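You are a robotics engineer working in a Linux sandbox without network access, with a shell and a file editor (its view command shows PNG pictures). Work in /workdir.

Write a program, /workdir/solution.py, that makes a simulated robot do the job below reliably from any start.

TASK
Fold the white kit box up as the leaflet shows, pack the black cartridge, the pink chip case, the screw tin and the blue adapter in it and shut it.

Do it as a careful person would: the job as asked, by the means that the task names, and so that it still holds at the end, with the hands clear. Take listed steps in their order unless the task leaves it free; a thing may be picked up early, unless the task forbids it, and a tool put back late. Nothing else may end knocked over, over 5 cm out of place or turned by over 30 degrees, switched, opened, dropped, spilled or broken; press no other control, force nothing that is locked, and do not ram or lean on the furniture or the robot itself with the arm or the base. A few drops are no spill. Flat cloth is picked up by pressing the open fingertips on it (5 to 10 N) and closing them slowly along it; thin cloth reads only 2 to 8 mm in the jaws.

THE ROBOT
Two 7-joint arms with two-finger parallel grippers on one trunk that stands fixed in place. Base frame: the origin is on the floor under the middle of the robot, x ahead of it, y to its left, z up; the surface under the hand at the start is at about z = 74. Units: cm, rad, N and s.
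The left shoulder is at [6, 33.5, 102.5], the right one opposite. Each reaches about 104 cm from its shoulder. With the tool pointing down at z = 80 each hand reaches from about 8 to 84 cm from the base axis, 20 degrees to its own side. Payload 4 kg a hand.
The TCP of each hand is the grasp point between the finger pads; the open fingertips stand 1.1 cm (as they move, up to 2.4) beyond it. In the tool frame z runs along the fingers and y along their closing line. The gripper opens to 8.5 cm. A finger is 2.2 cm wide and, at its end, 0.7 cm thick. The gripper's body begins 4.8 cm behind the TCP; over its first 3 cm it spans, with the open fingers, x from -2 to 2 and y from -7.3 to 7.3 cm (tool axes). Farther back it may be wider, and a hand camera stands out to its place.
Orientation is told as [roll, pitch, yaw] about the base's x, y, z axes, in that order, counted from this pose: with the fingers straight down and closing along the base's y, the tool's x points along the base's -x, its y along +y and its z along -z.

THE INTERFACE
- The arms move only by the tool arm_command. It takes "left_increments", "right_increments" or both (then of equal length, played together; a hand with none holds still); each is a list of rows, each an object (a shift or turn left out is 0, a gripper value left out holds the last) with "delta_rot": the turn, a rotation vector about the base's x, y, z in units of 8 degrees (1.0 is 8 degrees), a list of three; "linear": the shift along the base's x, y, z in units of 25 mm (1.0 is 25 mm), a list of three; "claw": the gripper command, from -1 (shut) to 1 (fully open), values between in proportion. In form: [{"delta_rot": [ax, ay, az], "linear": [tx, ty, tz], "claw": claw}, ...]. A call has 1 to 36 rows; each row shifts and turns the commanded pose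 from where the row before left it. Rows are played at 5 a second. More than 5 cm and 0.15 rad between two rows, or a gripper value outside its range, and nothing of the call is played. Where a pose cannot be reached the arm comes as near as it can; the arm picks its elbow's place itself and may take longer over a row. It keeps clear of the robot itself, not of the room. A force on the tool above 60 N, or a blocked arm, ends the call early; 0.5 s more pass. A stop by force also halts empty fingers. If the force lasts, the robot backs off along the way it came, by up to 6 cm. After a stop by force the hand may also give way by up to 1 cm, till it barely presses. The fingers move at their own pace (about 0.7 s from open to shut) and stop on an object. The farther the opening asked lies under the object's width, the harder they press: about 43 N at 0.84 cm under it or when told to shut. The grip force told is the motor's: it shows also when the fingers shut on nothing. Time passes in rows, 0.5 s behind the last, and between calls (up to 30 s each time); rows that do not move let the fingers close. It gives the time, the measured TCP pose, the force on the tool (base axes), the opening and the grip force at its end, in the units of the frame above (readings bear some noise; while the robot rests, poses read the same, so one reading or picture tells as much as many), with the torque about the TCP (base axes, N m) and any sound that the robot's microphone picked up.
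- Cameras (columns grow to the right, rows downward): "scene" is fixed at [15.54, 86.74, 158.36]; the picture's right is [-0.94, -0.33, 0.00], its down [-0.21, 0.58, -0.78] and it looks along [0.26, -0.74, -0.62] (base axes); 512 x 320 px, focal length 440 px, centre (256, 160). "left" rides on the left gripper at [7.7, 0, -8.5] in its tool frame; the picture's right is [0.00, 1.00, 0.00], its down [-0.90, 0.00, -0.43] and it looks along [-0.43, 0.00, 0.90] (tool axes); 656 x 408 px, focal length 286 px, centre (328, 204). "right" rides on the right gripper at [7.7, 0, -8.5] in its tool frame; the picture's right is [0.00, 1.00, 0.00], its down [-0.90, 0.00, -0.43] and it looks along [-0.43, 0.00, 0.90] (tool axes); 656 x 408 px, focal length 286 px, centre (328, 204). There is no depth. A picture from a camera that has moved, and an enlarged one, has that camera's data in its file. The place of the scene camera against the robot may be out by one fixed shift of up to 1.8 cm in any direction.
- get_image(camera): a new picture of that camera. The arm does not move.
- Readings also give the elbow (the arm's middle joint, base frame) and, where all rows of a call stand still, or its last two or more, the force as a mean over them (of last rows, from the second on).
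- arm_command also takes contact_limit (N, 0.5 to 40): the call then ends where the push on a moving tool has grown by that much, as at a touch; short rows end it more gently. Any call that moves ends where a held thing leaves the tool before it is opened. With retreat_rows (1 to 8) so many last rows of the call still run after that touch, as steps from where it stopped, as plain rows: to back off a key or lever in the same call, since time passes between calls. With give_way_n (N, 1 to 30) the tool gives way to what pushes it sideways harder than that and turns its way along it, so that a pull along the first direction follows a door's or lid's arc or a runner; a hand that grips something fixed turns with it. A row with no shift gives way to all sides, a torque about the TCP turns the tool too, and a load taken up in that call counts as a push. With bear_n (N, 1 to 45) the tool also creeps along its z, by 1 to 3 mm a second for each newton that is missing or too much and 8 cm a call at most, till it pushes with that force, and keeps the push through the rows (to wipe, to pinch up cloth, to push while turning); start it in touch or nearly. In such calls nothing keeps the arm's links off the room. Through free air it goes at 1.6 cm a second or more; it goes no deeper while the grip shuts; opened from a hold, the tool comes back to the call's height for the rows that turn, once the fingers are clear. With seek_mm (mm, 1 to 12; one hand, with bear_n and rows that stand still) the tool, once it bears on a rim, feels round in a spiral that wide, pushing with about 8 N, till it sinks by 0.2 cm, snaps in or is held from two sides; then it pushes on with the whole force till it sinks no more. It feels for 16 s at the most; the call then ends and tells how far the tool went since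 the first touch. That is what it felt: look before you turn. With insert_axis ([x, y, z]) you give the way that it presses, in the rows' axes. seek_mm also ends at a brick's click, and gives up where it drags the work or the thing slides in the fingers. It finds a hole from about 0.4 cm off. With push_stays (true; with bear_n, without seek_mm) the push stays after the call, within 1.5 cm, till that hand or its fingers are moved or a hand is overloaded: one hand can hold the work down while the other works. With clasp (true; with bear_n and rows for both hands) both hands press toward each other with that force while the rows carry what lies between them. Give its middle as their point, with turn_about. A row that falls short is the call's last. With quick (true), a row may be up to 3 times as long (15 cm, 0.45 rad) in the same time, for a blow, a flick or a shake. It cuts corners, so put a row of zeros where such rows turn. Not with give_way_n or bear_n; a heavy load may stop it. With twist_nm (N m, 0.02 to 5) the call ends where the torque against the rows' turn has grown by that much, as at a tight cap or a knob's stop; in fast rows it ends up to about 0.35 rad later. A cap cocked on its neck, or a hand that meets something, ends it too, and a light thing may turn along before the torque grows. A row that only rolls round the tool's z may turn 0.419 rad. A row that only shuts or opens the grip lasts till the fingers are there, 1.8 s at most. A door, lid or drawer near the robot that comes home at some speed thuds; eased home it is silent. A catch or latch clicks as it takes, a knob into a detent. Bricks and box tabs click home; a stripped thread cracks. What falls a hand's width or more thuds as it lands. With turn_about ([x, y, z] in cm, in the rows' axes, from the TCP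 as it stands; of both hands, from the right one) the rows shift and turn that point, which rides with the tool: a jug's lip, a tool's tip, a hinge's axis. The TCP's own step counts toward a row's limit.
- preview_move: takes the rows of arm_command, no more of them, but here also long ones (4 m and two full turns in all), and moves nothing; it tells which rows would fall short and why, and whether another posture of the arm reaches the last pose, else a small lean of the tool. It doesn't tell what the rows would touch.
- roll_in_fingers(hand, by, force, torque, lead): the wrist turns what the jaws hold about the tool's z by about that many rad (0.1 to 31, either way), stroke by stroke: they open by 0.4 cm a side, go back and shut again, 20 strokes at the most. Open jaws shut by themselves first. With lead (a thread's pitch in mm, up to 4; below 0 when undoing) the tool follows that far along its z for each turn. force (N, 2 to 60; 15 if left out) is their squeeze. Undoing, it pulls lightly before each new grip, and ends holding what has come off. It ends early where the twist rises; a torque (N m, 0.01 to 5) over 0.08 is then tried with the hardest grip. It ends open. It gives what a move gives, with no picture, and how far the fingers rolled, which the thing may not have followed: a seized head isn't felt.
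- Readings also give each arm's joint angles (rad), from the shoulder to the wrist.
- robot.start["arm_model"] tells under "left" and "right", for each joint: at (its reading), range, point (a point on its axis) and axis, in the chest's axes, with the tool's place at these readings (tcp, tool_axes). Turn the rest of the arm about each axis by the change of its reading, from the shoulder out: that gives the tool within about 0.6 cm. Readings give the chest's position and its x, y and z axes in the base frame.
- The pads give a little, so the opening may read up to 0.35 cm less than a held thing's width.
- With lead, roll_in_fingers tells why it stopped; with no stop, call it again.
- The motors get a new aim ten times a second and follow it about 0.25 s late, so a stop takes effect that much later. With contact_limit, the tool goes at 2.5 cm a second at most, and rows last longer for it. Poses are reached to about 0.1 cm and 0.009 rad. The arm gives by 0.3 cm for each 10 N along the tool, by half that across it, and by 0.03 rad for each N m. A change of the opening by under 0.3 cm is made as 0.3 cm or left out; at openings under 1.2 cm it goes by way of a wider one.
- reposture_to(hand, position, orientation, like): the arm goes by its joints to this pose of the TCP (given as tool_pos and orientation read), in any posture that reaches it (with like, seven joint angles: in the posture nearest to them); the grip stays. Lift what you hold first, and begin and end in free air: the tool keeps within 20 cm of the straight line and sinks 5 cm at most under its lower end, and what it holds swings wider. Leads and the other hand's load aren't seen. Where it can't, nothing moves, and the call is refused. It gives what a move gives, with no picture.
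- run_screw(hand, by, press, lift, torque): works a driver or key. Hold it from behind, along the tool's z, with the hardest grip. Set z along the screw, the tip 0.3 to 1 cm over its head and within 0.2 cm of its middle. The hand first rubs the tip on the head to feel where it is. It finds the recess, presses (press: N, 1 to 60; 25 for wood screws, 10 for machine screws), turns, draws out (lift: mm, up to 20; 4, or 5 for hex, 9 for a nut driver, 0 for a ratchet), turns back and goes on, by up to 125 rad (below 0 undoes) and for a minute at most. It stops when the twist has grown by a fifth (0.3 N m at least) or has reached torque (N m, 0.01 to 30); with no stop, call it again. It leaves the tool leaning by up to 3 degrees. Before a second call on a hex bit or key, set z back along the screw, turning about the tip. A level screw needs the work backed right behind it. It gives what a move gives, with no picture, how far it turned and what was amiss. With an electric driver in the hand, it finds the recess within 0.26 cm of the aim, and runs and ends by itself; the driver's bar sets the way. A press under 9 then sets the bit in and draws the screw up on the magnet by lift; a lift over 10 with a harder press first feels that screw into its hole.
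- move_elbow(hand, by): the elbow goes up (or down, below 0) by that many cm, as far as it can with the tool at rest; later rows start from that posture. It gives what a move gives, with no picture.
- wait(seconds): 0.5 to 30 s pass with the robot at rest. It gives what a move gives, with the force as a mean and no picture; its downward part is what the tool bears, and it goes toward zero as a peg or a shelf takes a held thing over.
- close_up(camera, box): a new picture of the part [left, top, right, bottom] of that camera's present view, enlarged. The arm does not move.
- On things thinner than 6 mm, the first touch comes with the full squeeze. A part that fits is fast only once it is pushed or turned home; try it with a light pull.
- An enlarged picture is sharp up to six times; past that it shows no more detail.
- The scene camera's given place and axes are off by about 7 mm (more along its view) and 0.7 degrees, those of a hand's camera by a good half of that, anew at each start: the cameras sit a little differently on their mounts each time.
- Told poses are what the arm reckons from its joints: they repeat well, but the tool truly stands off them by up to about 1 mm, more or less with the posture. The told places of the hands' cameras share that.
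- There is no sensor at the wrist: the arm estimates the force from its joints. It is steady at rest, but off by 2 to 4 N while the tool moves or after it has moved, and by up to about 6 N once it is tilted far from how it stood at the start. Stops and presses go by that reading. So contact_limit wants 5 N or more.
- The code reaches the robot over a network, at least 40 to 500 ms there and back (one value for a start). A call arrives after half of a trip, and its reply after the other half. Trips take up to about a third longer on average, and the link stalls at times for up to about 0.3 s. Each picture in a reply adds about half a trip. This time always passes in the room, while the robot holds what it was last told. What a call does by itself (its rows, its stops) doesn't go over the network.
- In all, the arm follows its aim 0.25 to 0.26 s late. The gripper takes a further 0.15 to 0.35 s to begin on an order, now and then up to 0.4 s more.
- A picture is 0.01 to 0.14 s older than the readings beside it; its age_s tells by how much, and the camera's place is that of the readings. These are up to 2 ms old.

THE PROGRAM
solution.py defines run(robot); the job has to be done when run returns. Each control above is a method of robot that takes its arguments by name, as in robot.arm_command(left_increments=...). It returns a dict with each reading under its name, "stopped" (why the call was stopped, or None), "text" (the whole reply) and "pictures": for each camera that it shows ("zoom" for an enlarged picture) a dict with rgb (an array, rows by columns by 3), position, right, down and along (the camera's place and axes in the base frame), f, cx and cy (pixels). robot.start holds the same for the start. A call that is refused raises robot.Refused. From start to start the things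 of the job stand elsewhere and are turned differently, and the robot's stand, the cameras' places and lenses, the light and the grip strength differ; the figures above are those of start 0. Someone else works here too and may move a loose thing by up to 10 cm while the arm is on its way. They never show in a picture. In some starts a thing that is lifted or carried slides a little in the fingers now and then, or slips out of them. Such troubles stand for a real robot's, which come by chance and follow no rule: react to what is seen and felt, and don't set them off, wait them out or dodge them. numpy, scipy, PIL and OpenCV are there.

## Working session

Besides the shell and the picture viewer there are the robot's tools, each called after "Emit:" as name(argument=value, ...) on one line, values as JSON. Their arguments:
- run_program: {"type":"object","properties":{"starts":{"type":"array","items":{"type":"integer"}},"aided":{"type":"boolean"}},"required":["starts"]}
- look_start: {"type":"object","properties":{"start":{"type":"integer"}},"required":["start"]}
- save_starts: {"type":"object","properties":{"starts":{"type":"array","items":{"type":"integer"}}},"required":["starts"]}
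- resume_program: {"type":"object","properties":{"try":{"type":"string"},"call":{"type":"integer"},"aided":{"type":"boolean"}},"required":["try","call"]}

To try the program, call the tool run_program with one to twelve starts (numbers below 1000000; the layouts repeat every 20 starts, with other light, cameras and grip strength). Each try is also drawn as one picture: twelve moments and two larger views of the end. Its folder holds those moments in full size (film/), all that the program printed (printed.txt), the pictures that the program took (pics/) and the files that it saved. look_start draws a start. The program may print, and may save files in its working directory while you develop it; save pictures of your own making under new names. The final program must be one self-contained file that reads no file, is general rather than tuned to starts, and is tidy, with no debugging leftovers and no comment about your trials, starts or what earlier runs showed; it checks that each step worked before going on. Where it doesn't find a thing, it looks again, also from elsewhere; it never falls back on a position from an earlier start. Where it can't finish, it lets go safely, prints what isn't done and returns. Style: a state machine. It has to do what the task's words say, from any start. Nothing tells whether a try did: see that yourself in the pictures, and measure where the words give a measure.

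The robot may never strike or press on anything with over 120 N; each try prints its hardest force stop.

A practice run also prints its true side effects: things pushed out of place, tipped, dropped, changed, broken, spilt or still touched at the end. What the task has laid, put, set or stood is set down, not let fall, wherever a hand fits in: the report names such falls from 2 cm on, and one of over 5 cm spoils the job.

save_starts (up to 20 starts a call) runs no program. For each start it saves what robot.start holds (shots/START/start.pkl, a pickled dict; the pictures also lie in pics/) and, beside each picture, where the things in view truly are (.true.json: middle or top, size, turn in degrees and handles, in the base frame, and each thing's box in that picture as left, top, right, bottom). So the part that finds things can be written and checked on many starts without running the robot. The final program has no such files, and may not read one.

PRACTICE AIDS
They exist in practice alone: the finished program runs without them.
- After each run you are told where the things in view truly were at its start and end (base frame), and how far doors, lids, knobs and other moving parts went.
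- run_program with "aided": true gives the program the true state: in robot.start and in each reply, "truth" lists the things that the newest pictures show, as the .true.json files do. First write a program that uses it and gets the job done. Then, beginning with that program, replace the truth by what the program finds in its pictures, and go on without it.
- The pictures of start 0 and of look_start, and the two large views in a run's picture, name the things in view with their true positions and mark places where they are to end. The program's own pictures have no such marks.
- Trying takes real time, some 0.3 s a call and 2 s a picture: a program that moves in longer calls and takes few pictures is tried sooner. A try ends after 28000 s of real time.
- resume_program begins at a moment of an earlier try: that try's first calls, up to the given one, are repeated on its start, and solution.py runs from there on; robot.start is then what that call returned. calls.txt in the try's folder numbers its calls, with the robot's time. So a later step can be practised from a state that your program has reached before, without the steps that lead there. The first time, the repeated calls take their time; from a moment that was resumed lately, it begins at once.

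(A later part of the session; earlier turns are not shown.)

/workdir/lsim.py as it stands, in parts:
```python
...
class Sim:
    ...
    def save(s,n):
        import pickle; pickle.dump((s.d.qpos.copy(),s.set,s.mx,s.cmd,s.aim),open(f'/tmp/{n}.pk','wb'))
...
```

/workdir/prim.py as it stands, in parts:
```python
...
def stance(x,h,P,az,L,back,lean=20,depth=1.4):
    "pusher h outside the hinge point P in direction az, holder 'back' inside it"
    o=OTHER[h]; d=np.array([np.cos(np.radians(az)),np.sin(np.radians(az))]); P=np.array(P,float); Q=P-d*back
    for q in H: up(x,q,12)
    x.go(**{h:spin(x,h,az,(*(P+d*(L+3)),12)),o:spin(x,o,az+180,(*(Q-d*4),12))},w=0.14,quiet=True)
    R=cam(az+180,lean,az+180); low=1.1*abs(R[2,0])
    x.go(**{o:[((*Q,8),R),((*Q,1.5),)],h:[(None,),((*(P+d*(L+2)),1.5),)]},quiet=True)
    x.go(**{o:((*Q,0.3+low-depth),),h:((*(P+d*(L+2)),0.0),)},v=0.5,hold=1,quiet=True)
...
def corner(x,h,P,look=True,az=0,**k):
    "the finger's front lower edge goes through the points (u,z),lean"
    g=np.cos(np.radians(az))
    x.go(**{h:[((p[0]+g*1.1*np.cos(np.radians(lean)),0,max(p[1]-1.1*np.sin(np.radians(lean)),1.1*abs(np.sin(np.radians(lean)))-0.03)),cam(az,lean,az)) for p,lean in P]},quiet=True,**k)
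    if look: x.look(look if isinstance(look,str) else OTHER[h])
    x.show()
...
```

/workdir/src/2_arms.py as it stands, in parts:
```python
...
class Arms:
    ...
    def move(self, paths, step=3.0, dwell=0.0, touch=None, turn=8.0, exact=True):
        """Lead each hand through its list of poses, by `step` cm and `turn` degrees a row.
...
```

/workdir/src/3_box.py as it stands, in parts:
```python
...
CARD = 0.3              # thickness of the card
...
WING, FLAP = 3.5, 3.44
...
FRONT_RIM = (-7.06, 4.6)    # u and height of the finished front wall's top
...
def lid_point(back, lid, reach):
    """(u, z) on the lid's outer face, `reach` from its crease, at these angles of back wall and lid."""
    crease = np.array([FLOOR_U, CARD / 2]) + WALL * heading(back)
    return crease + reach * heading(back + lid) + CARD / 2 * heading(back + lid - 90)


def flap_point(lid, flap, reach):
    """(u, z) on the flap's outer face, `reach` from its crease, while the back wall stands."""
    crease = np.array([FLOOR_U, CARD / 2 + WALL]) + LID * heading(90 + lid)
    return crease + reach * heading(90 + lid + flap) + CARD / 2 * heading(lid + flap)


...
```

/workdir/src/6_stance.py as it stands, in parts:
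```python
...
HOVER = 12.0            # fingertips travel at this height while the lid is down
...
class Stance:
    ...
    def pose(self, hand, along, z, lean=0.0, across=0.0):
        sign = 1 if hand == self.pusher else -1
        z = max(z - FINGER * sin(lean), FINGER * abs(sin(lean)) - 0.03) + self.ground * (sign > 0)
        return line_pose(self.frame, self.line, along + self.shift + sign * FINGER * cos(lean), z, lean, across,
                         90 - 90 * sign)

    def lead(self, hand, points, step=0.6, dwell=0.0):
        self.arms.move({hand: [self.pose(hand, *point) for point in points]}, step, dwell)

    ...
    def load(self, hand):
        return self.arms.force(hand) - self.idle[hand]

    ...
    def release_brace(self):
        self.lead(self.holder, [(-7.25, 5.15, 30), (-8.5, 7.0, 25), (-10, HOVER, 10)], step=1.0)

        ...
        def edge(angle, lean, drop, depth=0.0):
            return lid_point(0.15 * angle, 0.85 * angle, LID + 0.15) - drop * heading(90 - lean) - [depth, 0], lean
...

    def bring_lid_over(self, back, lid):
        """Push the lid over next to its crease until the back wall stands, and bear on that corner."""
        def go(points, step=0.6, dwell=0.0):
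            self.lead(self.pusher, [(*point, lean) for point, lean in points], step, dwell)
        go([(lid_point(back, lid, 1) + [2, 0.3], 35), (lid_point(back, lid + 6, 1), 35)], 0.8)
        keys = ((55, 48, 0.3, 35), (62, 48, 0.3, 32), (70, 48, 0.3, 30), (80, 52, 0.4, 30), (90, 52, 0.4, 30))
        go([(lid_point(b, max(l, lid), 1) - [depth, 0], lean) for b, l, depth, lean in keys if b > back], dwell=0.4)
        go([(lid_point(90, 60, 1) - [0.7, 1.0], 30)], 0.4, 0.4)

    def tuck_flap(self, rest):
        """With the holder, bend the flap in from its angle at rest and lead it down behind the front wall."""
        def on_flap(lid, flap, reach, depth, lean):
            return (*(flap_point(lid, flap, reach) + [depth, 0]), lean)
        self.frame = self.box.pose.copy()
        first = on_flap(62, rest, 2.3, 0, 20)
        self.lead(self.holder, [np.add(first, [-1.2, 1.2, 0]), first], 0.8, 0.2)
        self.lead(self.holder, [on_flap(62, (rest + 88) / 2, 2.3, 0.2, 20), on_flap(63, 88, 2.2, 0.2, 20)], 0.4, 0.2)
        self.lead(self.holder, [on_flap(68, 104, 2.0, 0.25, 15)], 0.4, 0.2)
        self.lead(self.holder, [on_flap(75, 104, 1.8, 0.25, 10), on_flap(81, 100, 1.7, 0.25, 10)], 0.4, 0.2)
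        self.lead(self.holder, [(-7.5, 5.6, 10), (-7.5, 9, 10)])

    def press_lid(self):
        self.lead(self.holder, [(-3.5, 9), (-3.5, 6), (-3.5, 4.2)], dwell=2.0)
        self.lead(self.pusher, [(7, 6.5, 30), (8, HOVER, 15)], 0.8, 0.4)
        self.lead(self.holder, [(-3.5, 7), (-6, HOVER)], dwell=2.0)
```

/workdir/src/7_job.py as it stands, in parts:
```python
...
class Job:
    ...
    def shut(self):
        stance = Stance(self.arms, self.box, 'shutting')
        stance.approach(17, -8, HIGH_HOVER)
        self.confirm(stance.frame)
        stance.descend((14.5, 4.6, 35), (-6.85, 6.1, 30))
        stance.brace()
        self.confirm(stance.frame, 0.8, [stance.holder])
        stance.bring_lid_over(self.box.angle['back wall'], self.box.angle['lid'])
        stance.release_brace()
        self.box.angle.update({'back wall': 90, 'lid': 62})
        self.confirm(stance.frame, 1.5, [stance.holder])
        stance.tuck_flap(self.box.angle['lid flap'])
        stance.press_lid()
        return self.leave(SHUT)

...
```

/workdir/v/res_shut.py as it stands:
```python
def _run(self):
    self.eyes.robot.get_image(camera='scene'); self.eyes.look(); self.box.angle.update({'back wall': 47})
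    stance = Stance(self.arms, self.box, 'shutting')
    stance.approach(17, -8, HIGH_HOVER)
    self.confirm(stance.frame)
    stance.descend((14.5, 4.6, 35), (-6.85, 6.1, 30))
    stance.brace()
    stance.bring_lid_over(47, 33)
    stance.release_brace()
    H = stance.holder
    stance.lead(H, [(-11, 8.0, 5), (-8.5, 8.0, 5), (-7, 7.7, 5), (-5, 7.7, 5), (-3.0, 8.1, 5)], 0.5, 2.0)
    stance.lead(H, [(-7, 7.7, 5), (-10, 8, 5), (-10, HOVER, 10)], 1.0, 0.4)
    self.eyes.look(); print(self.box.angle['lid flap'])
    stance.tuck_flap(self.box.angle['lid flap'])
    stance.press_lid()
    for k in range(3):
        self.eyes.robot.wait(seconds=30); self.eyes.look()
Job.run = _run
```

```bash
cd /workdir && python3 - <<'E'
p='src/6_stance.py'; s=open(p).read()
i=s.index("    def tuck_flap(self, rest):"); j=s.index("    def press_lid(self):")
s=s[:i]+'''    def tuck_flap(self, rest):
        """The holder bends the flap in and leads it behind the front wall, while the pusher rolls the lid down."""
        pushing_frame, tucking_frame = self.frame, self.box.pose.copy()

        def go(keys, dwell):
            self.frame = pushing_frame
            rolls = [self.pose(self.pusher, *(lid_point(90, lid, 1) - [0.6, 1.0]), 90 - lid) for lid, *_ in keys]
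            self.frame = tucking_frame
            tucks = [self.pose(self.holder, *(flap_point(lid + 1, flap, reach) + [0.2, 0]), lean) for lid, flap, reach, lean in keys]
            self.arms.move({self.pusher: rolls, self.holder: tucks}, 0.4, dwell)
        first = (*flap_point(62, rest, 1.8), 20)
        self.lead(self.holder, [np.add(first, [-1.2, 1.6, 0]), first], 0.8, 0.2)
        go([(60, (rest + 90) / 2, 1.8, 20), (62, 90, 1.8, 20)], 0.2)
        go([(68, 105, 1.8, 15)], 0.2)
        go([(75, 105, 1.7, 10), (81, 100, 1.6, 10)], 0.4)
        self.lead(self.holder, [(-7.5, 5.6, 10), (-8, 9, 10)])

'''+s[j:]
open(p,'w').write(s)
E
sed -i 's/(-5, 7.7, 5), (-3.0, 8.1, 5)\], 0.5, 2.0)/(-4.7, 7.7, 5)], 0.5, 0.4)/' v/res_shut.py
V=0 ./build stub v/res_shut.py
```

```text
(no output)
```

Emit:
resume_program(try="038_start6", call=292, aided=true)

```text
start 6: the program ran to its end; ended at 711 s after 34 calls; force stops 0; side effects: none; picture: runs/041_start6/film.png
truly, at the start (base frame, cm): white kit box middle [41.1, 6.1, 74.2], turned 16.0 degrees; black cartridge middle [61.6, 12.4, 74.9], turned 52.0 degrees; white kit box inside top [41.1, 6.3, 74.3], turned 16.0 degrees; pink chip case middle [57.3, 26.7, 75.0], turned 61.0 degrees; screw tin middle [68.5, -22.0, 75.0], turned -26.0 degrees; blue adapter middle [51.5, -30.3, 74.8], turned 10.0 degrees; white kit box inner wall middle [45.1, -7.8, 74.2], turned to 0.0 degrees (shut 90.0, open 0.0); white kit box wall top middle [44.4, -5.5, 74.2], turned to 0.0 degrees (shut 90.0, open 0.0); white kit box front wall middle [43.7, -3.1, 74.2], turned to -0.0 degrees (shut 90.0, open 0.0); white kit box back wall middle [38.5, 15.3, 74.2], turned to -0.1 degrees (shut 90.0, open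 0.0); white kit box lid middle [36.1, 24.0, 74.1], turned to 0.1 degrees (shut 90.0, open 0.0); white kit box left front ear middle [33.4, -6.2, 74.2], turned to -0.0 degrees (shut 90.0, open 0.0); white kit box right lid wing middle [45.4, 27.0, 74.1], turned to 0.0 degrees (shut 90.0, open 0.0); white kit box right back ear middle [48.9, 18.2, 74.2], turned to 0.0 degrees (shut 90.0, open 0.0); white kit box lid flap middle [33.7, 32.3, 74.1], turned to 0.0 degrees (shut 90.0, open 0.0); white kit box left lid wing middle [26.5, 21.6, 74.1], turned to 0.0 degrees (shut 90.0, open 0.0)
truly, at the end (base frame, cm): white kit box wall top middle [44.9, -1.3, 78.5], turned to 86.6 degrees (shut 90.0, open 0.0); white kit box back wall middle [40.8, 12.6, 76.3], turned to 89.9 degrees (shut 90.0, open 0.0); white kit box inner wall middle [44.8, -0.9, 76.4], turned to 92.4 degrees (shut 90.0, open 0.0); white kit box lid flap middle [44.7, -0.6, 76.3], turned to 88.4 degrees (shut 90.0, open 0.0); white kit box front wall middle [45.0, -1.6, 76.3], turned to 89.3 degrees (shut 90.0, open 0.0); white kit box lid middle [42.8, 6.0, 78.2], turned to 91.8 degrees (shut 90.0, open 0.0); white kit box left lid wing middle [35.1, 3.5, 76.6], turned to 93.5 degrees (shut 90.0, open 0.0); white kit box right lid wing middle [50.5, 8.1, 76.6], turned to 95.2 degrees (shut 90.0, open 0.0); white kit box left side middle [34.6, 3.1, 76.3], turned to 89.2 degrees (shut 90.0, open 0.0); white kit box right side middle [51.2, 8.0, 76.3], turned to 89.2 degrees (shut 90.0, open 0.0); leaflet middle [87.5, -10.3, 87.3], turned -84.0 degrees; joystick cover middle [49.5, -43.0, 76.3], turned -88.0 degrees
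truly, parts that move: white kit box inner wall turns from 90 (shut) to 0 (open) degrees: 0 at the start, 0 to 92.5 on the way, 92.4 at the end; white kit box wall top turns from 90 (shut) to 0 (open) degrees: 0 at the start, 0 to 86.6 on the way, 86.6 at the end; white kit box front wall turns from 90 (shut) to 0 (open) degrees: -0 at the start, -0 to 90.6 on the way, 89.3 at the end; white kit box back wall turns from 90 (shut) to 0 (open) degrees: -0.1 at the start, -0.1 to 91 on the way, 89.9 at the end; white kit box lid turns from 90 (shut) to 0 (open) degrees: 0.1 at the start, 0.1 to 91.8 on the way, 91.8 at the end; white kit box left front ear turns from 90 (shut) to 0 (open) degrees: -0 at the start, -0 to -0 on the way, -0 at the end; white kit box right lid wing turns from 90 (shut) to 0 (open) degrees: 0 at the start, 0 to 95.2 on the way, 95.2 at the end; white kit box right back ear turns from 90 (shut) to 0 (open) degrees: 0 at the start, 0 to 100.3 on the way, 89.5 at the end
57.1
calls 34 clock 617.8
```

```bash
cd /workdir && cut -c1-200 runs/041_start6/log.txt | tail -n +8
```

```text
#12 L[7.3 -0.1 4.55|15 4 30]  bl=99 br=98 L=62
#13 R[-11.0 -0.0 11.90|2 -1 -1|j7 -62]  bl=101 br=100
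#14 R[-5.9 -0.0 7.55|-3 -1 -1]  bl=98 br=98 L=52 fp=112 pink(45.1 9.8 1.3 y107)
#15 R[-11.1 -0.0 11.89|1 -1 1|j7 -61]  L=61 fp=57 box(42.8 5.6 0.1 y107)
#18 R[-7.1 0.3 9.93|1 -1 3]  bl=93 br=93 black(40.7 2.4 1.2 y107)
#19 L[7.4 0.1 4.57|7 2 26] R[-6.9 0.0 8.94|-2 -1 3]  bl=89 br=89 B=89 L=67 fp=74 screw(38.8 8.0 1.3 y77) blue(47.0 4.0 1.1 y-73)
#20 L[7.5 0.1 4.55|8 3 26] R[-7.0 -0.0 7.48|-3 2 2]  L=74 fp=93
#21 L[7.3 0.0 4.53|6 3 19] R[-7.5 -0.1 4.60|-2 1 -0]  L=85
#22 R[-9.1 -0.0 8.92|1 -1 0]  B=91 L=83 fp=95
#23 R[-4.6 -0.0 4.31|1 -1 2]  L=91 fp=89
#24 L[9.1 -0.1 11.70|0 2 1|j7 -110] 
#25 R[-7.1 0.0 12.04|3 1 0|j7 -75] 
```

```bash
cd /workdir && python3 - <<'E'
p='src/6_stance.py'; s=open(p).read()
s=s.replace("flap_point(62, rest, 1.8), 20)","flap_point(62, rest, 2.5), 20)").replace("go([(60, (rest + 90) / 2, 1.8, 20), (62, 90, 1.8, 20)], 0.2)","go([(60, (rest + 90) / 2, 2.5, 20), (61, 90, 2.5, 20)], 0.2)").replace("go([(68, 105, 1.8, 15)], 0.2)","go([(67, 105, 2.3, 15)], 0.2)").replace("go([(75, 105, 1.7, 10), (81, 100, 1.6, 10)], 0.4)","go([(75, 105, 1.9, 10), (81, 100, 1.6, 10)], 0.4)")
open(p,'w').write(s)
E
cp v/res_shut.py v/res_shut2.py
sed -i '/stance.lead(H/d; s/range(3)/range(0)/' v/res_shut2.py
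V=0 ./build stub v/res_shut2.py
```

```text
(no output)
```

Emit:
resume_program(try="038_start6", call=292, aided=true)

```text
start 6: the program ran to its end; ended at 610 s after 23 calls; force stops 0; side effects: kit box flap is still touched; picture: runs/042_start6/film.png
truly, at the start (base frame, cm): white kit box middle [41.1, 6.1, 74.2], turned 16.0 degrees; black cartridge middle [61.6, 12.4, 74.9], turned 52.0 degrees; white kit box inside top [41.1, 6.3, 74.3], turned 16.0 degrees; pink chip case middle [57.3, 26.7, 75.0], turned 61.0 degrees; screw tin middle [68.5, -22.0, 75.0], turned -26.0 degrees; blue adapter middle [51.5, -30.3, 74.8], turned 10.0 degrees; white kit box inner wall middle [45.1, -7.8, 74.2], turned to 0.0 degrees (shut 90.0, open 0.0); white kit box wall top middle [44.4, -5.5, 74.2], turned to 0.0 degrees (shut 90.0, open 0.0); white kit box front wall middle [43.7, -3.1, 74.2], turned to -0.0 degrees (shut 90.0, open 0.0); white kit box back wall middle [38.5, 15.3, 74.2], turned to -0.1 degrees (shut 90.0, open 0.0); white kit box lid middle [36.1, 24.0, 74.1], turned to 0.1 degrees (shut 90.0, open 0.0); white kit box left front ear middle [33.4, -6.2, 74.2], turned to -0.0 degrees (shut 90.0, open 0.0); white kit box right lid wing middle [45.4, 27.0, 74.1], turned to 0.0 degrees (shut 90.0, open 0.0); white kit box right back ear middle [48.9, 18.2, 74.2], turned to 0.0 degrees (shut 90.0, open 0.0); white kit box lid flap middle [33.7, 32.3, 74.1], turned to 0.0 degrees (shut 90.0, open 0.0); white kit box left lid wing middle [26.5, 21.6, 74.1], turned to 0.0 degrees (shut 90.0, open 0.0)
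truly, at the end (base frame, cm): white kit box middle [42.8, 5.7, 74.1], turned 17.0 degrees; black cartridge middle [40.6, 2.5, 75.2], turned 17.0 degrees; white kit box inside top [42.7, 5.9, 74.3], turned 17.0 degrees; pink chip case middle [45.1, 10.0, 75.3], turned 18.0 degrees; screw tin middle [38.8, 8.2, 75.3], turned -13.0 degrees; blue adapter middle [46.9, 4.1, 75.1], turned -163.0 degrees; white kit box lid flap middle [44.4, 0.2, 85.5], turned to 21.6 degrees (shut 90.0, open 0.0); white kit box wall top middle [44.8, -1.1, 78.5], turned to 86.8 degrees (shut 90.0, open 0.0); white kit box lid middle [42.2, 7.6, 81.9], turned to 67.3 degrees (shut 90.0, open 0.0); white kit box inner wall middle [44.7, -0.7, 76.4], turned to 92.3 degrees (shut 90.0, open 0.0); white kit box back wall middle [40.6, 13.1, 76.3], turned to 82.8 degrees (shut 90.0, open 0.0); white kit box front wall middle [44.9, -1.4, 76.3], turned to 89.3 degrees (shut 90.0, open 0.0); white kit box left lid wing middle [34.7, 4.2, 80.6], turned to 93.5 degrees (shut 90.0, open 0.0); white kit box right lid wing middle [50.2, 8.9, 80.6], turned to 95.2 degrees (shut 90.0, open 0.0); white kit box left side middle [34.4, 3.2, 76.3], turned to 89.0 degrees (shut 90.0, open 0.0); white kit box right side middle [51.1, 8.2, 76.3], turned to 89.0 degrees (shut 90.0, open 0.0)
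truly, parts that move: white kit box inner wall turns from 90 (shut) to 0 (open) degrees: 0 at the start, 0 to 92.5 on the way, 92.3 at the end; white kit box wall top turns from 90 (shut) to 0 (open) degrees: 0 at the start, 0 to 86.8 on the way, 86.8 at the end; white kit box front wall turns from 90 (shut) to 0 (open) degrees: -0 at the start, -0 to 90.6 on the way, 89.3 at the end; white kit box back wall turns from 90 (shut) to 0 (open) degrees: -0.1 at the start, -0.1 to 91 on the way, 82.8 at the end; white kit box lid turns from 90 (shut) to 0 (open) degrees: 0.1 at the start, 0.1 to 89 on the way, 67.3 at the end; white kit box left front ear turns from 90 (shut) to 0 (open) degrees: -0 at the start, -0 to -0 on the way, -0 at the end; white kit box right lid wing turns from 90 (shut) to 0 (open) degrees: 0 at the start, 0 to 95.2 on the way, 95.2 at the end; white kit box right back ear turns from 90 (shut) to 0 (open) degrees: 0 at the start, 0 to 97.2 on the way, 88.9 at the end
49.5
calls 23 clock 610.0
```

```bash
cd /workdir && cut -c1-200 runs/042_start6/log.txt | tail -n +8; sed -i 's/(-4.7, 7.7, 5)\], 0.5, 0.4)/(-5, 7.7, 5), (-3.0, 8.1, 5)], 0.5, 2.0)/' v/res_shut.py; V=0 ./build stub v/res_shut.py
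```

```text
#12 L[7.2 -0.1 4.61|14 4 31]  bl=97 br=97 L=61
#13 R[-11.0 0.0 11.85|2 -1 -1|j7 -61] 
#16 R[-8.1 0.2 9.72|1 -0 -3] 
#17 L[7.0 0.0 4.61|6 3 31] R[-6.9 0.0 8.34|1 0 -1]  bl=93 br=93 L=72
#18 L[7.0 0.0 4.57|7 3 25] R[-6.7 -0.0 7.06|1 -1 0]  L=78
#19 L[7.0 -0.0 4.52|6 1 18] R[-7.1 -0.0 4.97|2 3 11]  bl=90 br=90 L=87 fp=14
#20 R[-9.1 0.0 8.78|1 -1 0]  L=81 fp=33
#21 R[-4.6 0.0 4.86|0 5 14]  L=88 fp=4 box(42.8 5.7 0.1 y107) pink(45.1 10.0 1.3 y108)
#22 L[9.1 0.0 11.72|0 -0 2|j7 -109]  fp=3
#23 R[-7.1 0.0 11.95|3 -0 -2|j7 -75]  B=83 L=67 fp=22
```

Emit:
resume_program(try="038_start6", call=292, aided=true)

```text
start 6: the program ran to its end; ended at 714 s after 35 calls; force stops 0; side effects: none; picture: runs/043_start6/film.png
truly, at the start (base frame, cm): white kit box middle [41.1, 6.1, 74.2], turned 16.0 degrees; black cartridge middle [61.6, 12.4, 74.9], turned 52.0 degrees; white kit box inside top [41.1, 6.3, 74.3], turned 16.0 degrees; pink chip case middle [57.3, 26.7, 75.0], turned 61.0 degrees; screw tin middle [68.5, -22.0, 75.0], turned -26.0 degrees; blue adapter middle [51.5, -30.3, 74.8], turned 10.0 degrees; white kit box inner wall middle [45.1, -7.8, 74.2], turned to 0.0 degrees (shut 90.0, open 0.0); white kit box wall top middle [44.4, -5.5, 74.2], turned to 0.0 degrees (shut 90.0, open 0.0); white kit box front wall middle [43.7, -3.1, 74.2], turned to -0.0 degrees (shut 90.0, open 0.0); white kit box back wall middle [38.5, 15.3, 74.2], turned to -0.1 degrees (shut 90.0, open 0.0); white kit box lid middle [36.1, 24.0, 74.1], turned to 0.1 degrees (shut 90.0, open 0.0); white kit box left front ear middle [33.4, -6.2, 74.2], turned to -0.0 degrees (shut 90.0, open 0.0); white kit box right lid wing middle [45.4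, 27.0, 74.1], turned to 0.0 degrees (shut 90.0, open 0.0); white kit box right back ear middle [48.9, 18.2, 74.2], turned to 0.0 degrees (shut 90.0, open 0.0); white kit box lid flap middle [33.7, 32.3, 74.1], turned to 0.0 degrees (shut 90.0, open 0.0); white kit box left lid wing middle [26.5, 21.6, 74.1], turned to 0.0 degrees (shut 90.0, open 0.0)
truly, at the end (base frame, cm): white kit box wall top middle [44.9, -1.4, 78.5], turned to 86.5 degrees (shut 90.0, open 0.0); white kit box lid flap middle [44.7, -0.6, 77.2], turned to 87.9 degrees (shut 90.0, open 0.0); white kit box back wall middle [40.7, 12.6, 76.3], turned to 86.9 degrees (shut 90.0, open 0.0); white kit box inner wall middle [44.8, -1.0, 76.4], turned to 92.5 degrees (shut 90.0, open 0.0); white kit box front wall middle [45.0, -1.7, 76.3], turned to 89.3 degrees (shut 90.0, open 0.0); white kit box lid middle [42.7, 6.1, 78.7], turned to 91.2 degrees (shut 90.0, open 0.0); white kit box right lid wing middle [50.5, 8.1, 77.1], turned to 95.2 degrees (shut 90.0, open 0.0); white kit box left lid wing middle [35.0, 3.5, 77.1], turned to 93.5 degrees (shut 90.0, open 0.0); white kit box left side middle [34.5, 2.9, 76.3], turned to 89.2 degrees (shut 90.0, open 0.0); white kit box right side middle [51.2, 7.9, 76.3], turned to 89.2 degrees (shut 90.0, open 0.0); leaflet middle [87.5, -10.3, 87.3], turned -84.0 degrees; joystick cover middle [49.5, -43.0, 76.3], turned -88.0 degrees
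truly, parts that move: white kit box inner wall turns from 90 (shut) to 0 (open) degrees: 0 at the start, 0 to 92.6 on the way, 92.5 at the end; white kit box wall top turns from 90 (shut) to 0 (open) degrees: 0 at the start, 0 to 86.5 on the way, 86.5 at the end; white kit box front wall turns from 90 (shut) to 0 (open) degrees: -0 at the start, -0 to 90.6 on the way, 89.3 at the end; white kit box back wall turns from 90 (shut) to 0 (open) degrees: -0.1 at the start, -0.1 to 91 on the way, 86.9 at the end; white kit box lid turns from 90 (shut) to 0 (open) degrees: 0.1 at the start, 0.1 to 91.2 on the way, 91.2 at the end; white kit box left front ear turns from 90 (shut) to 0 (open) degrees: -0 at the start, -0 to -0 on the way, -0 at the end; white kit box right lid wing turns from 90 (shut) to 0 (open) degrees: 0 at the start, 0 to 95.2 on the way, 95.2 at the end; white kit box right back ear turns from 90 (shut) to 0 (open) degrees: 0 at the start, 0 to 96.9 on the way, 89.3 at the end
72.6
calls 35 clock 621.2
```

```bash
cd /workdir && cut -c1-200 runs/043_start6/log.txt | tail -n +8
```

```text
#12 L[7.2 -0.1 4.61|14 5 31]  bl=96 br=96 L=61
#13 R[-11.0 -0.0 11.94|2 -1 -1|j7 -62] 
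#14 R[-4.6 -0.0 8.25|-9 1 3]  bl=90 br=90 L=50 fp=129
#15 R[-4.6 -0.0 8.25|-9 1 3] 
#16 R[-11.1 0.1 11.84|1 -0 1|j7 -61]  L=61 fp=73 box(42.8 5.6 0.1 y107) pink(45.1 9.9 1.3 y108)
#17 get_image  screw(38.8 8.0 1.3 y77)
#19 R[-7.4 0.3 8.97|0 0 0]  fp=79 black(40.7 2.3 1.2 y107)
#20 L[7.2 0.1 4.58|4 3 26] R[-7.0 0.0 8.56|-0 2 -0]  L=62 fp=92 blue(47.0 4.0 1.1 y-73)
#21 L[7.2 0.0 4.56|4 4 26] R[-6.9 -0.0 7.17|-1 -0 0]  L=68 fp=107
#22 L[7.2 0.0 4.52|5 2 22] R[-7.3 0.0 4.66|0 -2 -0]  L=79
#23 R[-9.1 0.0 8.95|2 -0 -0]  fp=96
#24 R[-4.6 0.1 4.38|2 -1 1]  L=91 fp=90
#25 L[9.0 -0.0 11.71|-0 1 0|j7 -109] 
#26 R[-7.1 0.0 12.09|4 0 -2|j7 -75]  B=87 fp=88
```

```bash
cd /workdir && python3 - <<'E'
p='src/6_stance.py'; s=open(p).read()
i=s.index("    def bring_lid_over(self, back, lid):"); j=s.index("    def press_lid(self):")
s=s[:i]+'''    def bring_lid_over(self, back, lid):
        """Push the lid over next to its crease until the back wall stands, and bear on that corner."""
        def go(points, step=0.6, dwell=0.0):
            self.lead(self.pusher, [(*point, lean) for point, lean in points], step, dwell)
        go([(lid_point(back, lid, 1) + [2, 0.3], 35), (lid_point(back, lid + 6, 1), 35)], 0.8)
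        keys = ((55, 48, 0.3, 35), (62, 48, 0.3, 32), (70, 48, 0.3, 30), (80, 52, 0.4, 30), (90, 52, 0.4, 30))
        go([(lid_point(b, max(l, lid), 1) - [depth, 0], lean) for b, l, depth, lean in keys if b > back], dwell=0.4)
        go([(lid_point(90, 60, 1.6) - [0.3, 0], 30)], 0.3, 0.4)
        self.roll_lid(60)

    def roll_lid(self, lid):
        """Tilt the pusher, whose end lies flat across the lid's crease, and with it the lid."""
        self.lead(self.pusher, [(*(lid_point(90, lid, 1.6) - [0.5, 1.25]), 90 - lid)], 0.4, 0.4)

    def tuck_flap(self, rest):
        """With the holder, bend the flap in by its edge and keep it there while the lid comes down."""
        tips = [flap_point(72, flap, FLAP) for flap in np.linspace(rest, 108, 5)]
        points = [(u + CARD / 2, max(z - 0.8, FRONT_RIM[1] + 0.35)) for u, z in tips]
        frame, self.frame = self.frame, self.box.pose.copy()
        self.lead(self.holder, [np.add(points[0], [-1.5, 0])] + points, 0.5, 0.2)
        frame, self.frame = self.frame, frame
        self.roll_lid(83)
        self.frame = frame
        self.lead(self.holder, [(-7.5, 5.4), (-8, 9)])

'''+s[j:]
s=s.replace('''        self.lead(self.holder, [(-7.25, 5.15, 30), (-8.5, 7.0, 25), (-10, HOVER, 10)], step=1.0)''','''        self.lead(self.holder, [(-7.25, 5.15, 30), (-8.5, 7.0, 25), (-11.5, 8.0, 5)], step=1.0)''')
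open(p,'w').write(s)
p='src/7_job.py'; s=open(p).read()
s=s.replace('''        self.box.angle.update({'back wall': 90, 'lid': 62})
''','''        stance.roll_lid(72)
        self.box.angle.update({'back wall': 90, 'lid': 72})
''')
open(p,'w').write(s)
E
sed -i 's/    H = stance.holder/    stance.roll_lid(72)/' v/res_shut2.py
V=0 ./build stub v/res_shut2.py
```

```text
(no output)
```

Emit:
resume_program(try="038_start6", call=292, aided=true)

```text
start 6: the program ran to its end; ended at 610 s after 23 calls; force stops 0; side effects: none; picture: runs/044_start6/film.png
truly, at the start (base frame, cm): white kit box middle [41.1, 6.1, 74.2], turned 16.0 degrees; black cartridge middle [61.6, 12.4, 74.9], turned 52.0 degrees; white kit box inside top [41.1, 6.3, 74.3], turned 16.0 degrees; pink chip case middle [57.3, 26.7, 75.0], turned 61.0 degrees; screw tin middle [68.5, -22.0, 75.0], turned -26.0 degrees; blue adapter middle [51.5, -30.3, 74.8], turned 10.0 degrees; white kit box inner wall middle [45.1, -7.8, 74.2], turned to 0.0 degrees (shut 90.0, open 0.0); white kit box wall top middle [44.4, -5.5, 74.2], turned to 0.0 degrees (shut 90.0, open 0.0); white kit box front wall middle [43.7, -3.1, 74.2], turned to -0.0 degrees (shut 90.0, open 0.0); white kit box back wall middle [38.5, 15.3, 74.2], turned to -0.1 degrees (shut 90.0, open 0.0); white kit box lid middle [36.1, 24.0, 74.1], turned to 0.1 degrees (shut 90.0, open 0.0); white kit box left front ear middle [33.4, -6.2, 74.2], turned to -0.0 degrees (shut 90.0, open 0.0); white kit box right lid wing middle [45.4, 27.0, 74.1], turned to 0.0 degrees (shut 90.0, open 0.0); white kit box right back ear middle [48.9, 18.2, 74.2], turned to 0.0 degrees (shut 90.0, open 0.0); white kit box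 lid flap middle [33.7, 32.3, 74.1], turned to 0.0 degrees (shut 90.0, open 0.0); white kit box left lid wing middle [26.5, 21.6, 74.1], turned to 0.0 degrees (shut 90.0, open 0.0)
truly, at the end (base frame, cm): white kit box middle [42.8, 5.7, 74.1], turned 16.0 degrees; white kit box wall top middle [44.8, -1.2, 78.5], turned to 86.6 degrees (shut 90.0, open 0.0); white kit box inner wall middle [44.7, -0.8, 76.4], turned to 92.5 degrees (shut 90.0, open 0.0); white kit box front wall middle [44.9, -1.5, 76.3], turned to 89.3 degrees (shut 90.0, open 0.0); white kit box back wall middle [40.7, 12.8, 76.3], turned to 89.8 degrees (shut 90.0, open 0.0); white kit box lid flap middle [44.6, -0.4, 76.2], turned to 87.6 degrees (shut 90.0, open 0.0); white kit box lid middle [42.6, 6.2, 78.2], turned to 92.5 degrees (shut 90.0, open 0.0); white kit box left lid wing middle [34.9, 3.7, 76.5], turned to 93.5 degrees (shut 90.0, open 0.0); white kit box right lid wing middle [50.4, 8.2, 76.5], turned to 95.2 degrees (shut 90.0, open 0.0); white kit box left side middle [34.5, 3.2, 76.3], turned to 89.3 degrees (shut 90.0, open 0.0); white kit box right side middle [51.1, 8.1, 76.3], turned to 89.3 degrees (shut 90.0, open 0.0); leaflet middle [87.5, -10.3, 87.3], turned -84.0 degrees; joystick cover middle [49.5, -43.0, 76.3], turned -88.0 degrees
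truly, parts that move: white kit box inner wall turns from 90 (shut) to 0 (open) degrees: 0 at the start, 0 to 92.5 on the way, 92.5 at the end; white kit box wall top turns from 90 (shut) to 0 (open) degrees: 0 at the start, 0 to 86.6 on the way, 86.6 at the end; white kit box front wall turns from 90 (shut) to 0 (open) degrees: -0 at the start, -0 to 90.6 on the way, 89.3 at the end; white kit box back wall turns from 90 (shut) to 0 (open) degrees: -0.1 at the start, -0.1 to 90.9 on the way, 89.8 at the end; white kit box lid turns from 90 (shut) to 0 (open) degrees: 0.1 at the start, 0.1 to 92.5 on the way, 92.5 at the end; white kit box left front ear turns from 90 (shut) to 0 (open) degrees: -0 at the start, -0 to -0 on the way, -0 at the end; white kit box right lid wing turns from 90 (shut) to 0 (open) degrees: 0 at the start, 0 to 95.2 on the way, 95.2 at the end; white kit box right back ear turns from 90 (shut) to 0 (open) degrees: 0 at the start, 0 to 95.2 on the way, 89.5 at the end
49.5
calls 23 clock 609.7
```

```bash
cd /workdir && cut -c1-200 runs/044_start6/log.txt | tail -n +6
```

```text
#10 L[11.5 0.0 3.71|3 0 2]  B=50
#11 L[7.4 -0.0 4.79|5 2 3]  bl=90 br=90 B=91 L=55
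#12 L[6.9 -0.0 4.94|5 2 3]  L=59
#13 L[6.9 -0.0 4.88|12 4 36]  bl=93 br=93 L=61
#14 R[-12.6 -0.0 7.89|2 0 1]  bl=95 br=95
#15 L[6.5 -0.1 4.74|9 5 28]  L=72
#18 R[-7.1 -0.0 4.86|-7 -2 0]  bl=90 br=90 fp=107
#19 L[6.6 -0.0 4.85|11 4 31] 
#20 R[-9.0 0.0 8.88|2 -1 -0]  L=82 fp=95
#21 R[-4.5 -0.0 4.15|1 1 1]  L=92 fp=89 box(42.8 5.7 0.1 y106) pink(45.1 10.0 1.3 y107)
#22 L[9.1 0.0 11.77|1 1 2|j7 -110] 
#23 R[-7.0 0.0 11.84|2 0 -1|j7 -75] 
```

```bash
cd /workdir && python3 - <<'E'
p='src/6_stance.py'; s=open(p).read()
s=s.replace('''        """With the holder, bend the flap in by its edge and keep it there while the lid comes down."""
''','''        """With the holder, bend the flap in by its edge. Rubbing along that edge lets the lid slide down past the finger."""
''')
s=s.replace('''        self.frame = frame
        self.lead(self.holder, [(-7.5, 5.4), (-8, 9)])
''','''        self.frame = frame
        for across in (2, -2, 0):
            self.lead(self.holder, [(*points[-1], 0, across)], 0.5)
        self.lead(self.holder, [(-7.5, 5.4), (-8, 9)])
''').replace("np.linspace(rest, 108, 5)","np.linspace(rest, 106, 5)")
open(p,'w').write(s)
E
V=0 ./build stub v/res_shut2.py
```

```text
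(no output)
```

Emit:
resume_program(try="038_start6", call=292, aided=true)

```text
start 6: the program ran to its end; ended at 615 s after 26 calls; force stops 0; side effects: none; picture: runs/045_start6/film.png
truly, at the start (base frame, cm): white kit box middle [41.1, 6.1, 74.2], turned 16.0 degrees; black cartridge middle [61.6, 12.4, 74.9], turned 52.0 degrees; white kit box inside top [41.1, 6.3, 74.3], turned 16.0 degrees; pink chip case middle [57.3, 26.7, 75.0], turned 61.0 degrees; screw tin middle [68.5, -22.0, 75.0], turned -26.0 degrees; blue adapter middle [51.5, -30.3, 74.8], turned 10.0 degrees; white kit box inner wall middle [45.1, -7.8, 74.2], turned to 0.0 degrees (shut 90.0, open 0.0); white kit box wall top middle [44.4, -5.5, 74.2], turned to 0.0 degrees (shut 90.0, open 0.0); white kit box front wall middle [43.7, -3.1, 74.2], turned to -0.0 degrees (shut 90.0, open 0.0); white kit box back wall middle [38.5, 15.3, 74.2], turned to -0.1 degrees (shut 90.0, open 0.0); white kit box lid middle [36.1, 24.0, 74.1], turned to 0.1 degrees (shut 90.0, open 0.0); white kit box left front ear middle [33.4, -6.2, 74.2], turned to -0.0 degrees (shut 90.0, open 0.0); white kit box right lid wing middle [45.4, 27.0, 74.1], turned to 0.0 degrees (shut 90.0, open 0.0); white kit box right back ear middle [48.9, 18.2, 74.2], turned to 0.0 degrees (shut 90.0, open 0.0); white kit box lid flap middle [33.7, 32.3, 74.1], turned to 0.0 degrees (shut 90.0, open 0.0); white kit box left lid wing middle [26.5, 21.6, 74.1], turned to 0.0 degrees (shut 90.0, open 0.0)
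truly, at the end (base frame, cm): white kit box wall top middle [45.1, -1.2, 78.5], turned to 86.5 degrees (shut 90.0, open 0.0); white kit box back wall middle [40.8, 12.7, 76.3], turned to 89.8 degrees (shut 90.0, open 0.0); white kit box inner wall middle [45.0, -0.8, 76.4], turned to 92.5 degrees (shut 90.0, open 0.0); white kit box front wall middle [45.2, -1.5, 76.3], turned to 89.3 degrees (shut 90.0, open 0.0); white kit box lid flap middle [44.9, -0.5, 76.3], turned to 88.0 degrees (shut 90.0, open 0.0); white kit box lid middle [42.8, 6.1, 78.2], turned to 92.1 degrees (shut 90.0, open 0.0); white kit box left lid wing middle [35.2, 3.4, 76.6], turned to 93.3 degrees (shut 90.0, open 0.0); white kit box right lid wing middle [50.6, 8.3, 76.6], turned to 95.0 degrees (shut 90.0, open 0.0); white kit box left side middle [34.7, 3.0, 76.3], turned to 89.3 degrees (shut 90.0, open 0.0); white kit box right side middle [51.3, 8.2, 76.3], turned to 89.3 degrees (shut 90.0, open 0.0); leaflet middle [87.5, -10.3, 87.3], turned -84.0 degrees; joystick cover middle [49.5, -43.0, 76.3], turned -88.0 degrees
truly, parts that move: white kit box inner wall turns from 90 (shut) to 0 (open) degrees: 0 at the start, 0 to 92.6 on the way, 92.5 at the end; white kit box wall top turns from 90 (shut) to 0 (open) degrees: 0 at the start, 0 to 86.5 on the way, 86.5 at the end; white kit box front wall turns from 90 (shut) to 0 (open) degrees: -0 at the start, -0 to 90.6 on the way, 89.3 at the end; white kit box back wall turns from 90 (shut) to 0 (open) degrees: -0.1 at the start, -0.1 to 90.9 on the way, 89.8 at the end; white kit box lid turns from 90 (shut) to 0 (open) degrees: 0.1 at the start, 0.1 to 92.1 on the way, 92.1 at the end; white kit box left front ear turns from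 90 (shut) to 0 (open) degrees: -0 at the start, -0 to -0 on the way, -0 at the end; white kit box right lid wing turns from 90 (shut) to 0 (open) degrees: 0 at the start, 0 to 95.2 on the way, 95 at the end; white kit box right back ear turns from 90 (shut) to 0 (open) degrees: 0 at the start, 0 to 96.8 on the way, 89.5 at the end
49.5
calls 26 clock 614.5
```

```bash
cd /workdir && cut -c1-200 runs/045_start6/log.txt | tail -n +10
```

```text
#14 R[-12.6 -0.1 8.05|2 1 1]  bl=97 br=97
#15 L[6.5 -0.2 4.70|8 5 28]  L=72
#18 R[-7.1 -0.1 4.98|-4 -1 -0]  bl=90 br=90 L=71 fp=108
#19 L[6.6 0.0 4.77|10 2 30]  L=74 fp=105 pink(45.1 10.0 1.3 y108)
#20 R[-7.5 1.6 4.97|-8 -4 0]  B=88 L=84 fp=98
#21 R[-7.5 -1.8 4.83|-9 5 1]  L=87 fp=96 box(43.1 5.7 0.1 y108) black(41.0 2.4 1.2 y108) screw(39.0 8.1 1.3 y78) blue(47.2 4.2 1.1 y-71)
#22 R[-7.5 -0.4 4.99|-7 -6 -0] 
#23 R[-9.0 -0.1 9.03|2 1 -2]  B=91 L=83
#24 R[-4.6 -0.1 4.23|1 -1 1]  L=91 fp=89
#25 L[9.0 -0.1 11.75|1 1 0|j7 -110] 
#26 R[-7.1 -0.1 12.04|2 -1 -1|j7 -75] 
```

```bash
cd /workdir && python3 - <<'E'
p='src/6_stance.py'; s=open(p).read()
i=s.index("    def tuck_flap(self, rest):"); j=s.index("    def press_lid(self):")
s=s[:i]+'''    def tuck_flap(self, rest):
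        """With the holder, bend the flap in by its edge; rubbing along that edge lets the lid slide down."""
        tips = [flap_point(72, flap, FLAP) for flap in np.linspace(rest, 106, 5)]
        points = [(u + CARD / 2, max(z - 0.8, FRONT_RIM[1] + 0.35)) for u, z in tips]
        self.lead(self.holder, [np.add(points[0], [-1.5, 0])] + points, 0.5, 0.2)
        self.roll_lid(83)
        u, z = points[-1]
        self.lead(self.holder, [(u, z, 0, 2.0), (u - 0.3, z, 0, -1.0), (-7.5, 5.4, 0, -1.0), (-8, 9)], 0.5)

'''+s[j:]
s=s.replace('''        self.lead(self.pusher, [(*(lid_point(90, lid, 1.6) - [0.5, 1.25]), 90 - lid)], 0.4, 0.4)
''','''        self.lead(self.pusher, [(*(lid_point(90, lid, 1.6) - [0.5, 1.25]), 90 - lid)], 0.4, 0.4)
''')
open(p,'w').write(s)
E
ls runs/038_start7/pics | wc -l; python3 - <<'E'
import pickle
L=pickle.load(open('/workdir/runs/038_start7/log.pkl','rb'))
print([(e['call'],e['state'][:6] if e['state'] else None,list(e['pictures'])) for e in L if e['pictures']][:60])
E
python3 - <<'E'
import glob
from PIL import Image
fs=sorted(glob.glob('/workdir/runs/038_start7/pics/*.png'))[:10]
print(fs)
W=Image.new('RGB',(656*3,408*3))
for j,n in enumerate(fs[1:10]): W.paste(Image.open(n),(656*(j%3),408*(j//3)))
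W.save('/workdir/v/a.png')
E
```

```text
196
[(0, None, ['scene', 'right', 'left']), (1, 'survey', ['scene']), (4, 'survey', ['left']), (5, 'survey', ['right']), (7, 'survey', ['left']), (8, 'survey', ['right']), (10, 'survey', ['left']), (11, 'survey', ['right']), (13, 'fold a', ['left']), (14, 'fold a', ['right']), (18, 'fold a', ['left']), (27, 'fold a', ['left']), (28, 'fold a', ['right']), (30, 'fold a', ['left']), (31, 'fold a', ['right']), (35, 'fold a', ['right']), (44, 'fold a', ['left']), (45, 'fold a', ['right']), (47, 'fold e', ['left']), (48, 'fold e', ['right']), (52, 'fold e', ['right']), (60, 'fold e', ['left']), (61, 'fold e', ['right']), (63, 'fold e', ['left']), (64, 'fold e', ['right']), (68, 'fold e', ['left']), (76, 'fold e', ['left']), (77, 'fold e', ['right']), (80, 'roll t', ['left']), (81, 'roll t', ['right']), (85, 'roll t', ['left']), (108, 'roll t', ['left']), (109, 'roll t', ['right']), (112, 'move a', ['right']), (116, 'move a', ['right']), (122, 'move a', ['right']), (124, 'slide ', ['left']), (125, 'slide ', ['right']), (131, 'slide ', ['left']), (132, 'slide ', ['right']), (134, 'fold a', ['left']), (135, 'fold a', ['right']), (139, 'fold a', ['left']), (148, 'fold a', ['left']), (149, 'fold a', ['right']), (151, 'fold a', ['left']), (152, 'fold a', ['right']), (156, 'fold a', ['right']), (165, 'fold a', ['left']), (166, 'fold a', ['right']), (168, 'fold a', ['left']), (169, 'fold a', ['right']), (173, 'fold a', ['right']), (182, 'fold a', ['left']), (183, 'fold a', ['right']), (186, 'fold t', ['left']), (187, 'fold t', ['right']), (191, 'fold t', ['left']), (200, 'fold t', ['left']), (201, 'fold t', ['right'])]
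['/workdir/runs/038_start7/pics/000_left.png', '/workdir/runs/038_start7/pics/000_right.png', '/workdir/runs/038_start7/pics/000_scene.png', '/workdir/runs/038_start7/pics/001_scene.png', '/workdir/runs/038_start7/pics/004_left.png', '/workdir/runs/038_start7/pics/005_right.png', '/workdir/runs/038_start7/pics/008_left.png', '/workdir/runs/038_start7/pics/009_right.png', '/workdir/runs/038_start7/pics/011_left.png', '/workdir/runs/038_start7/pics/012_right.png']
```

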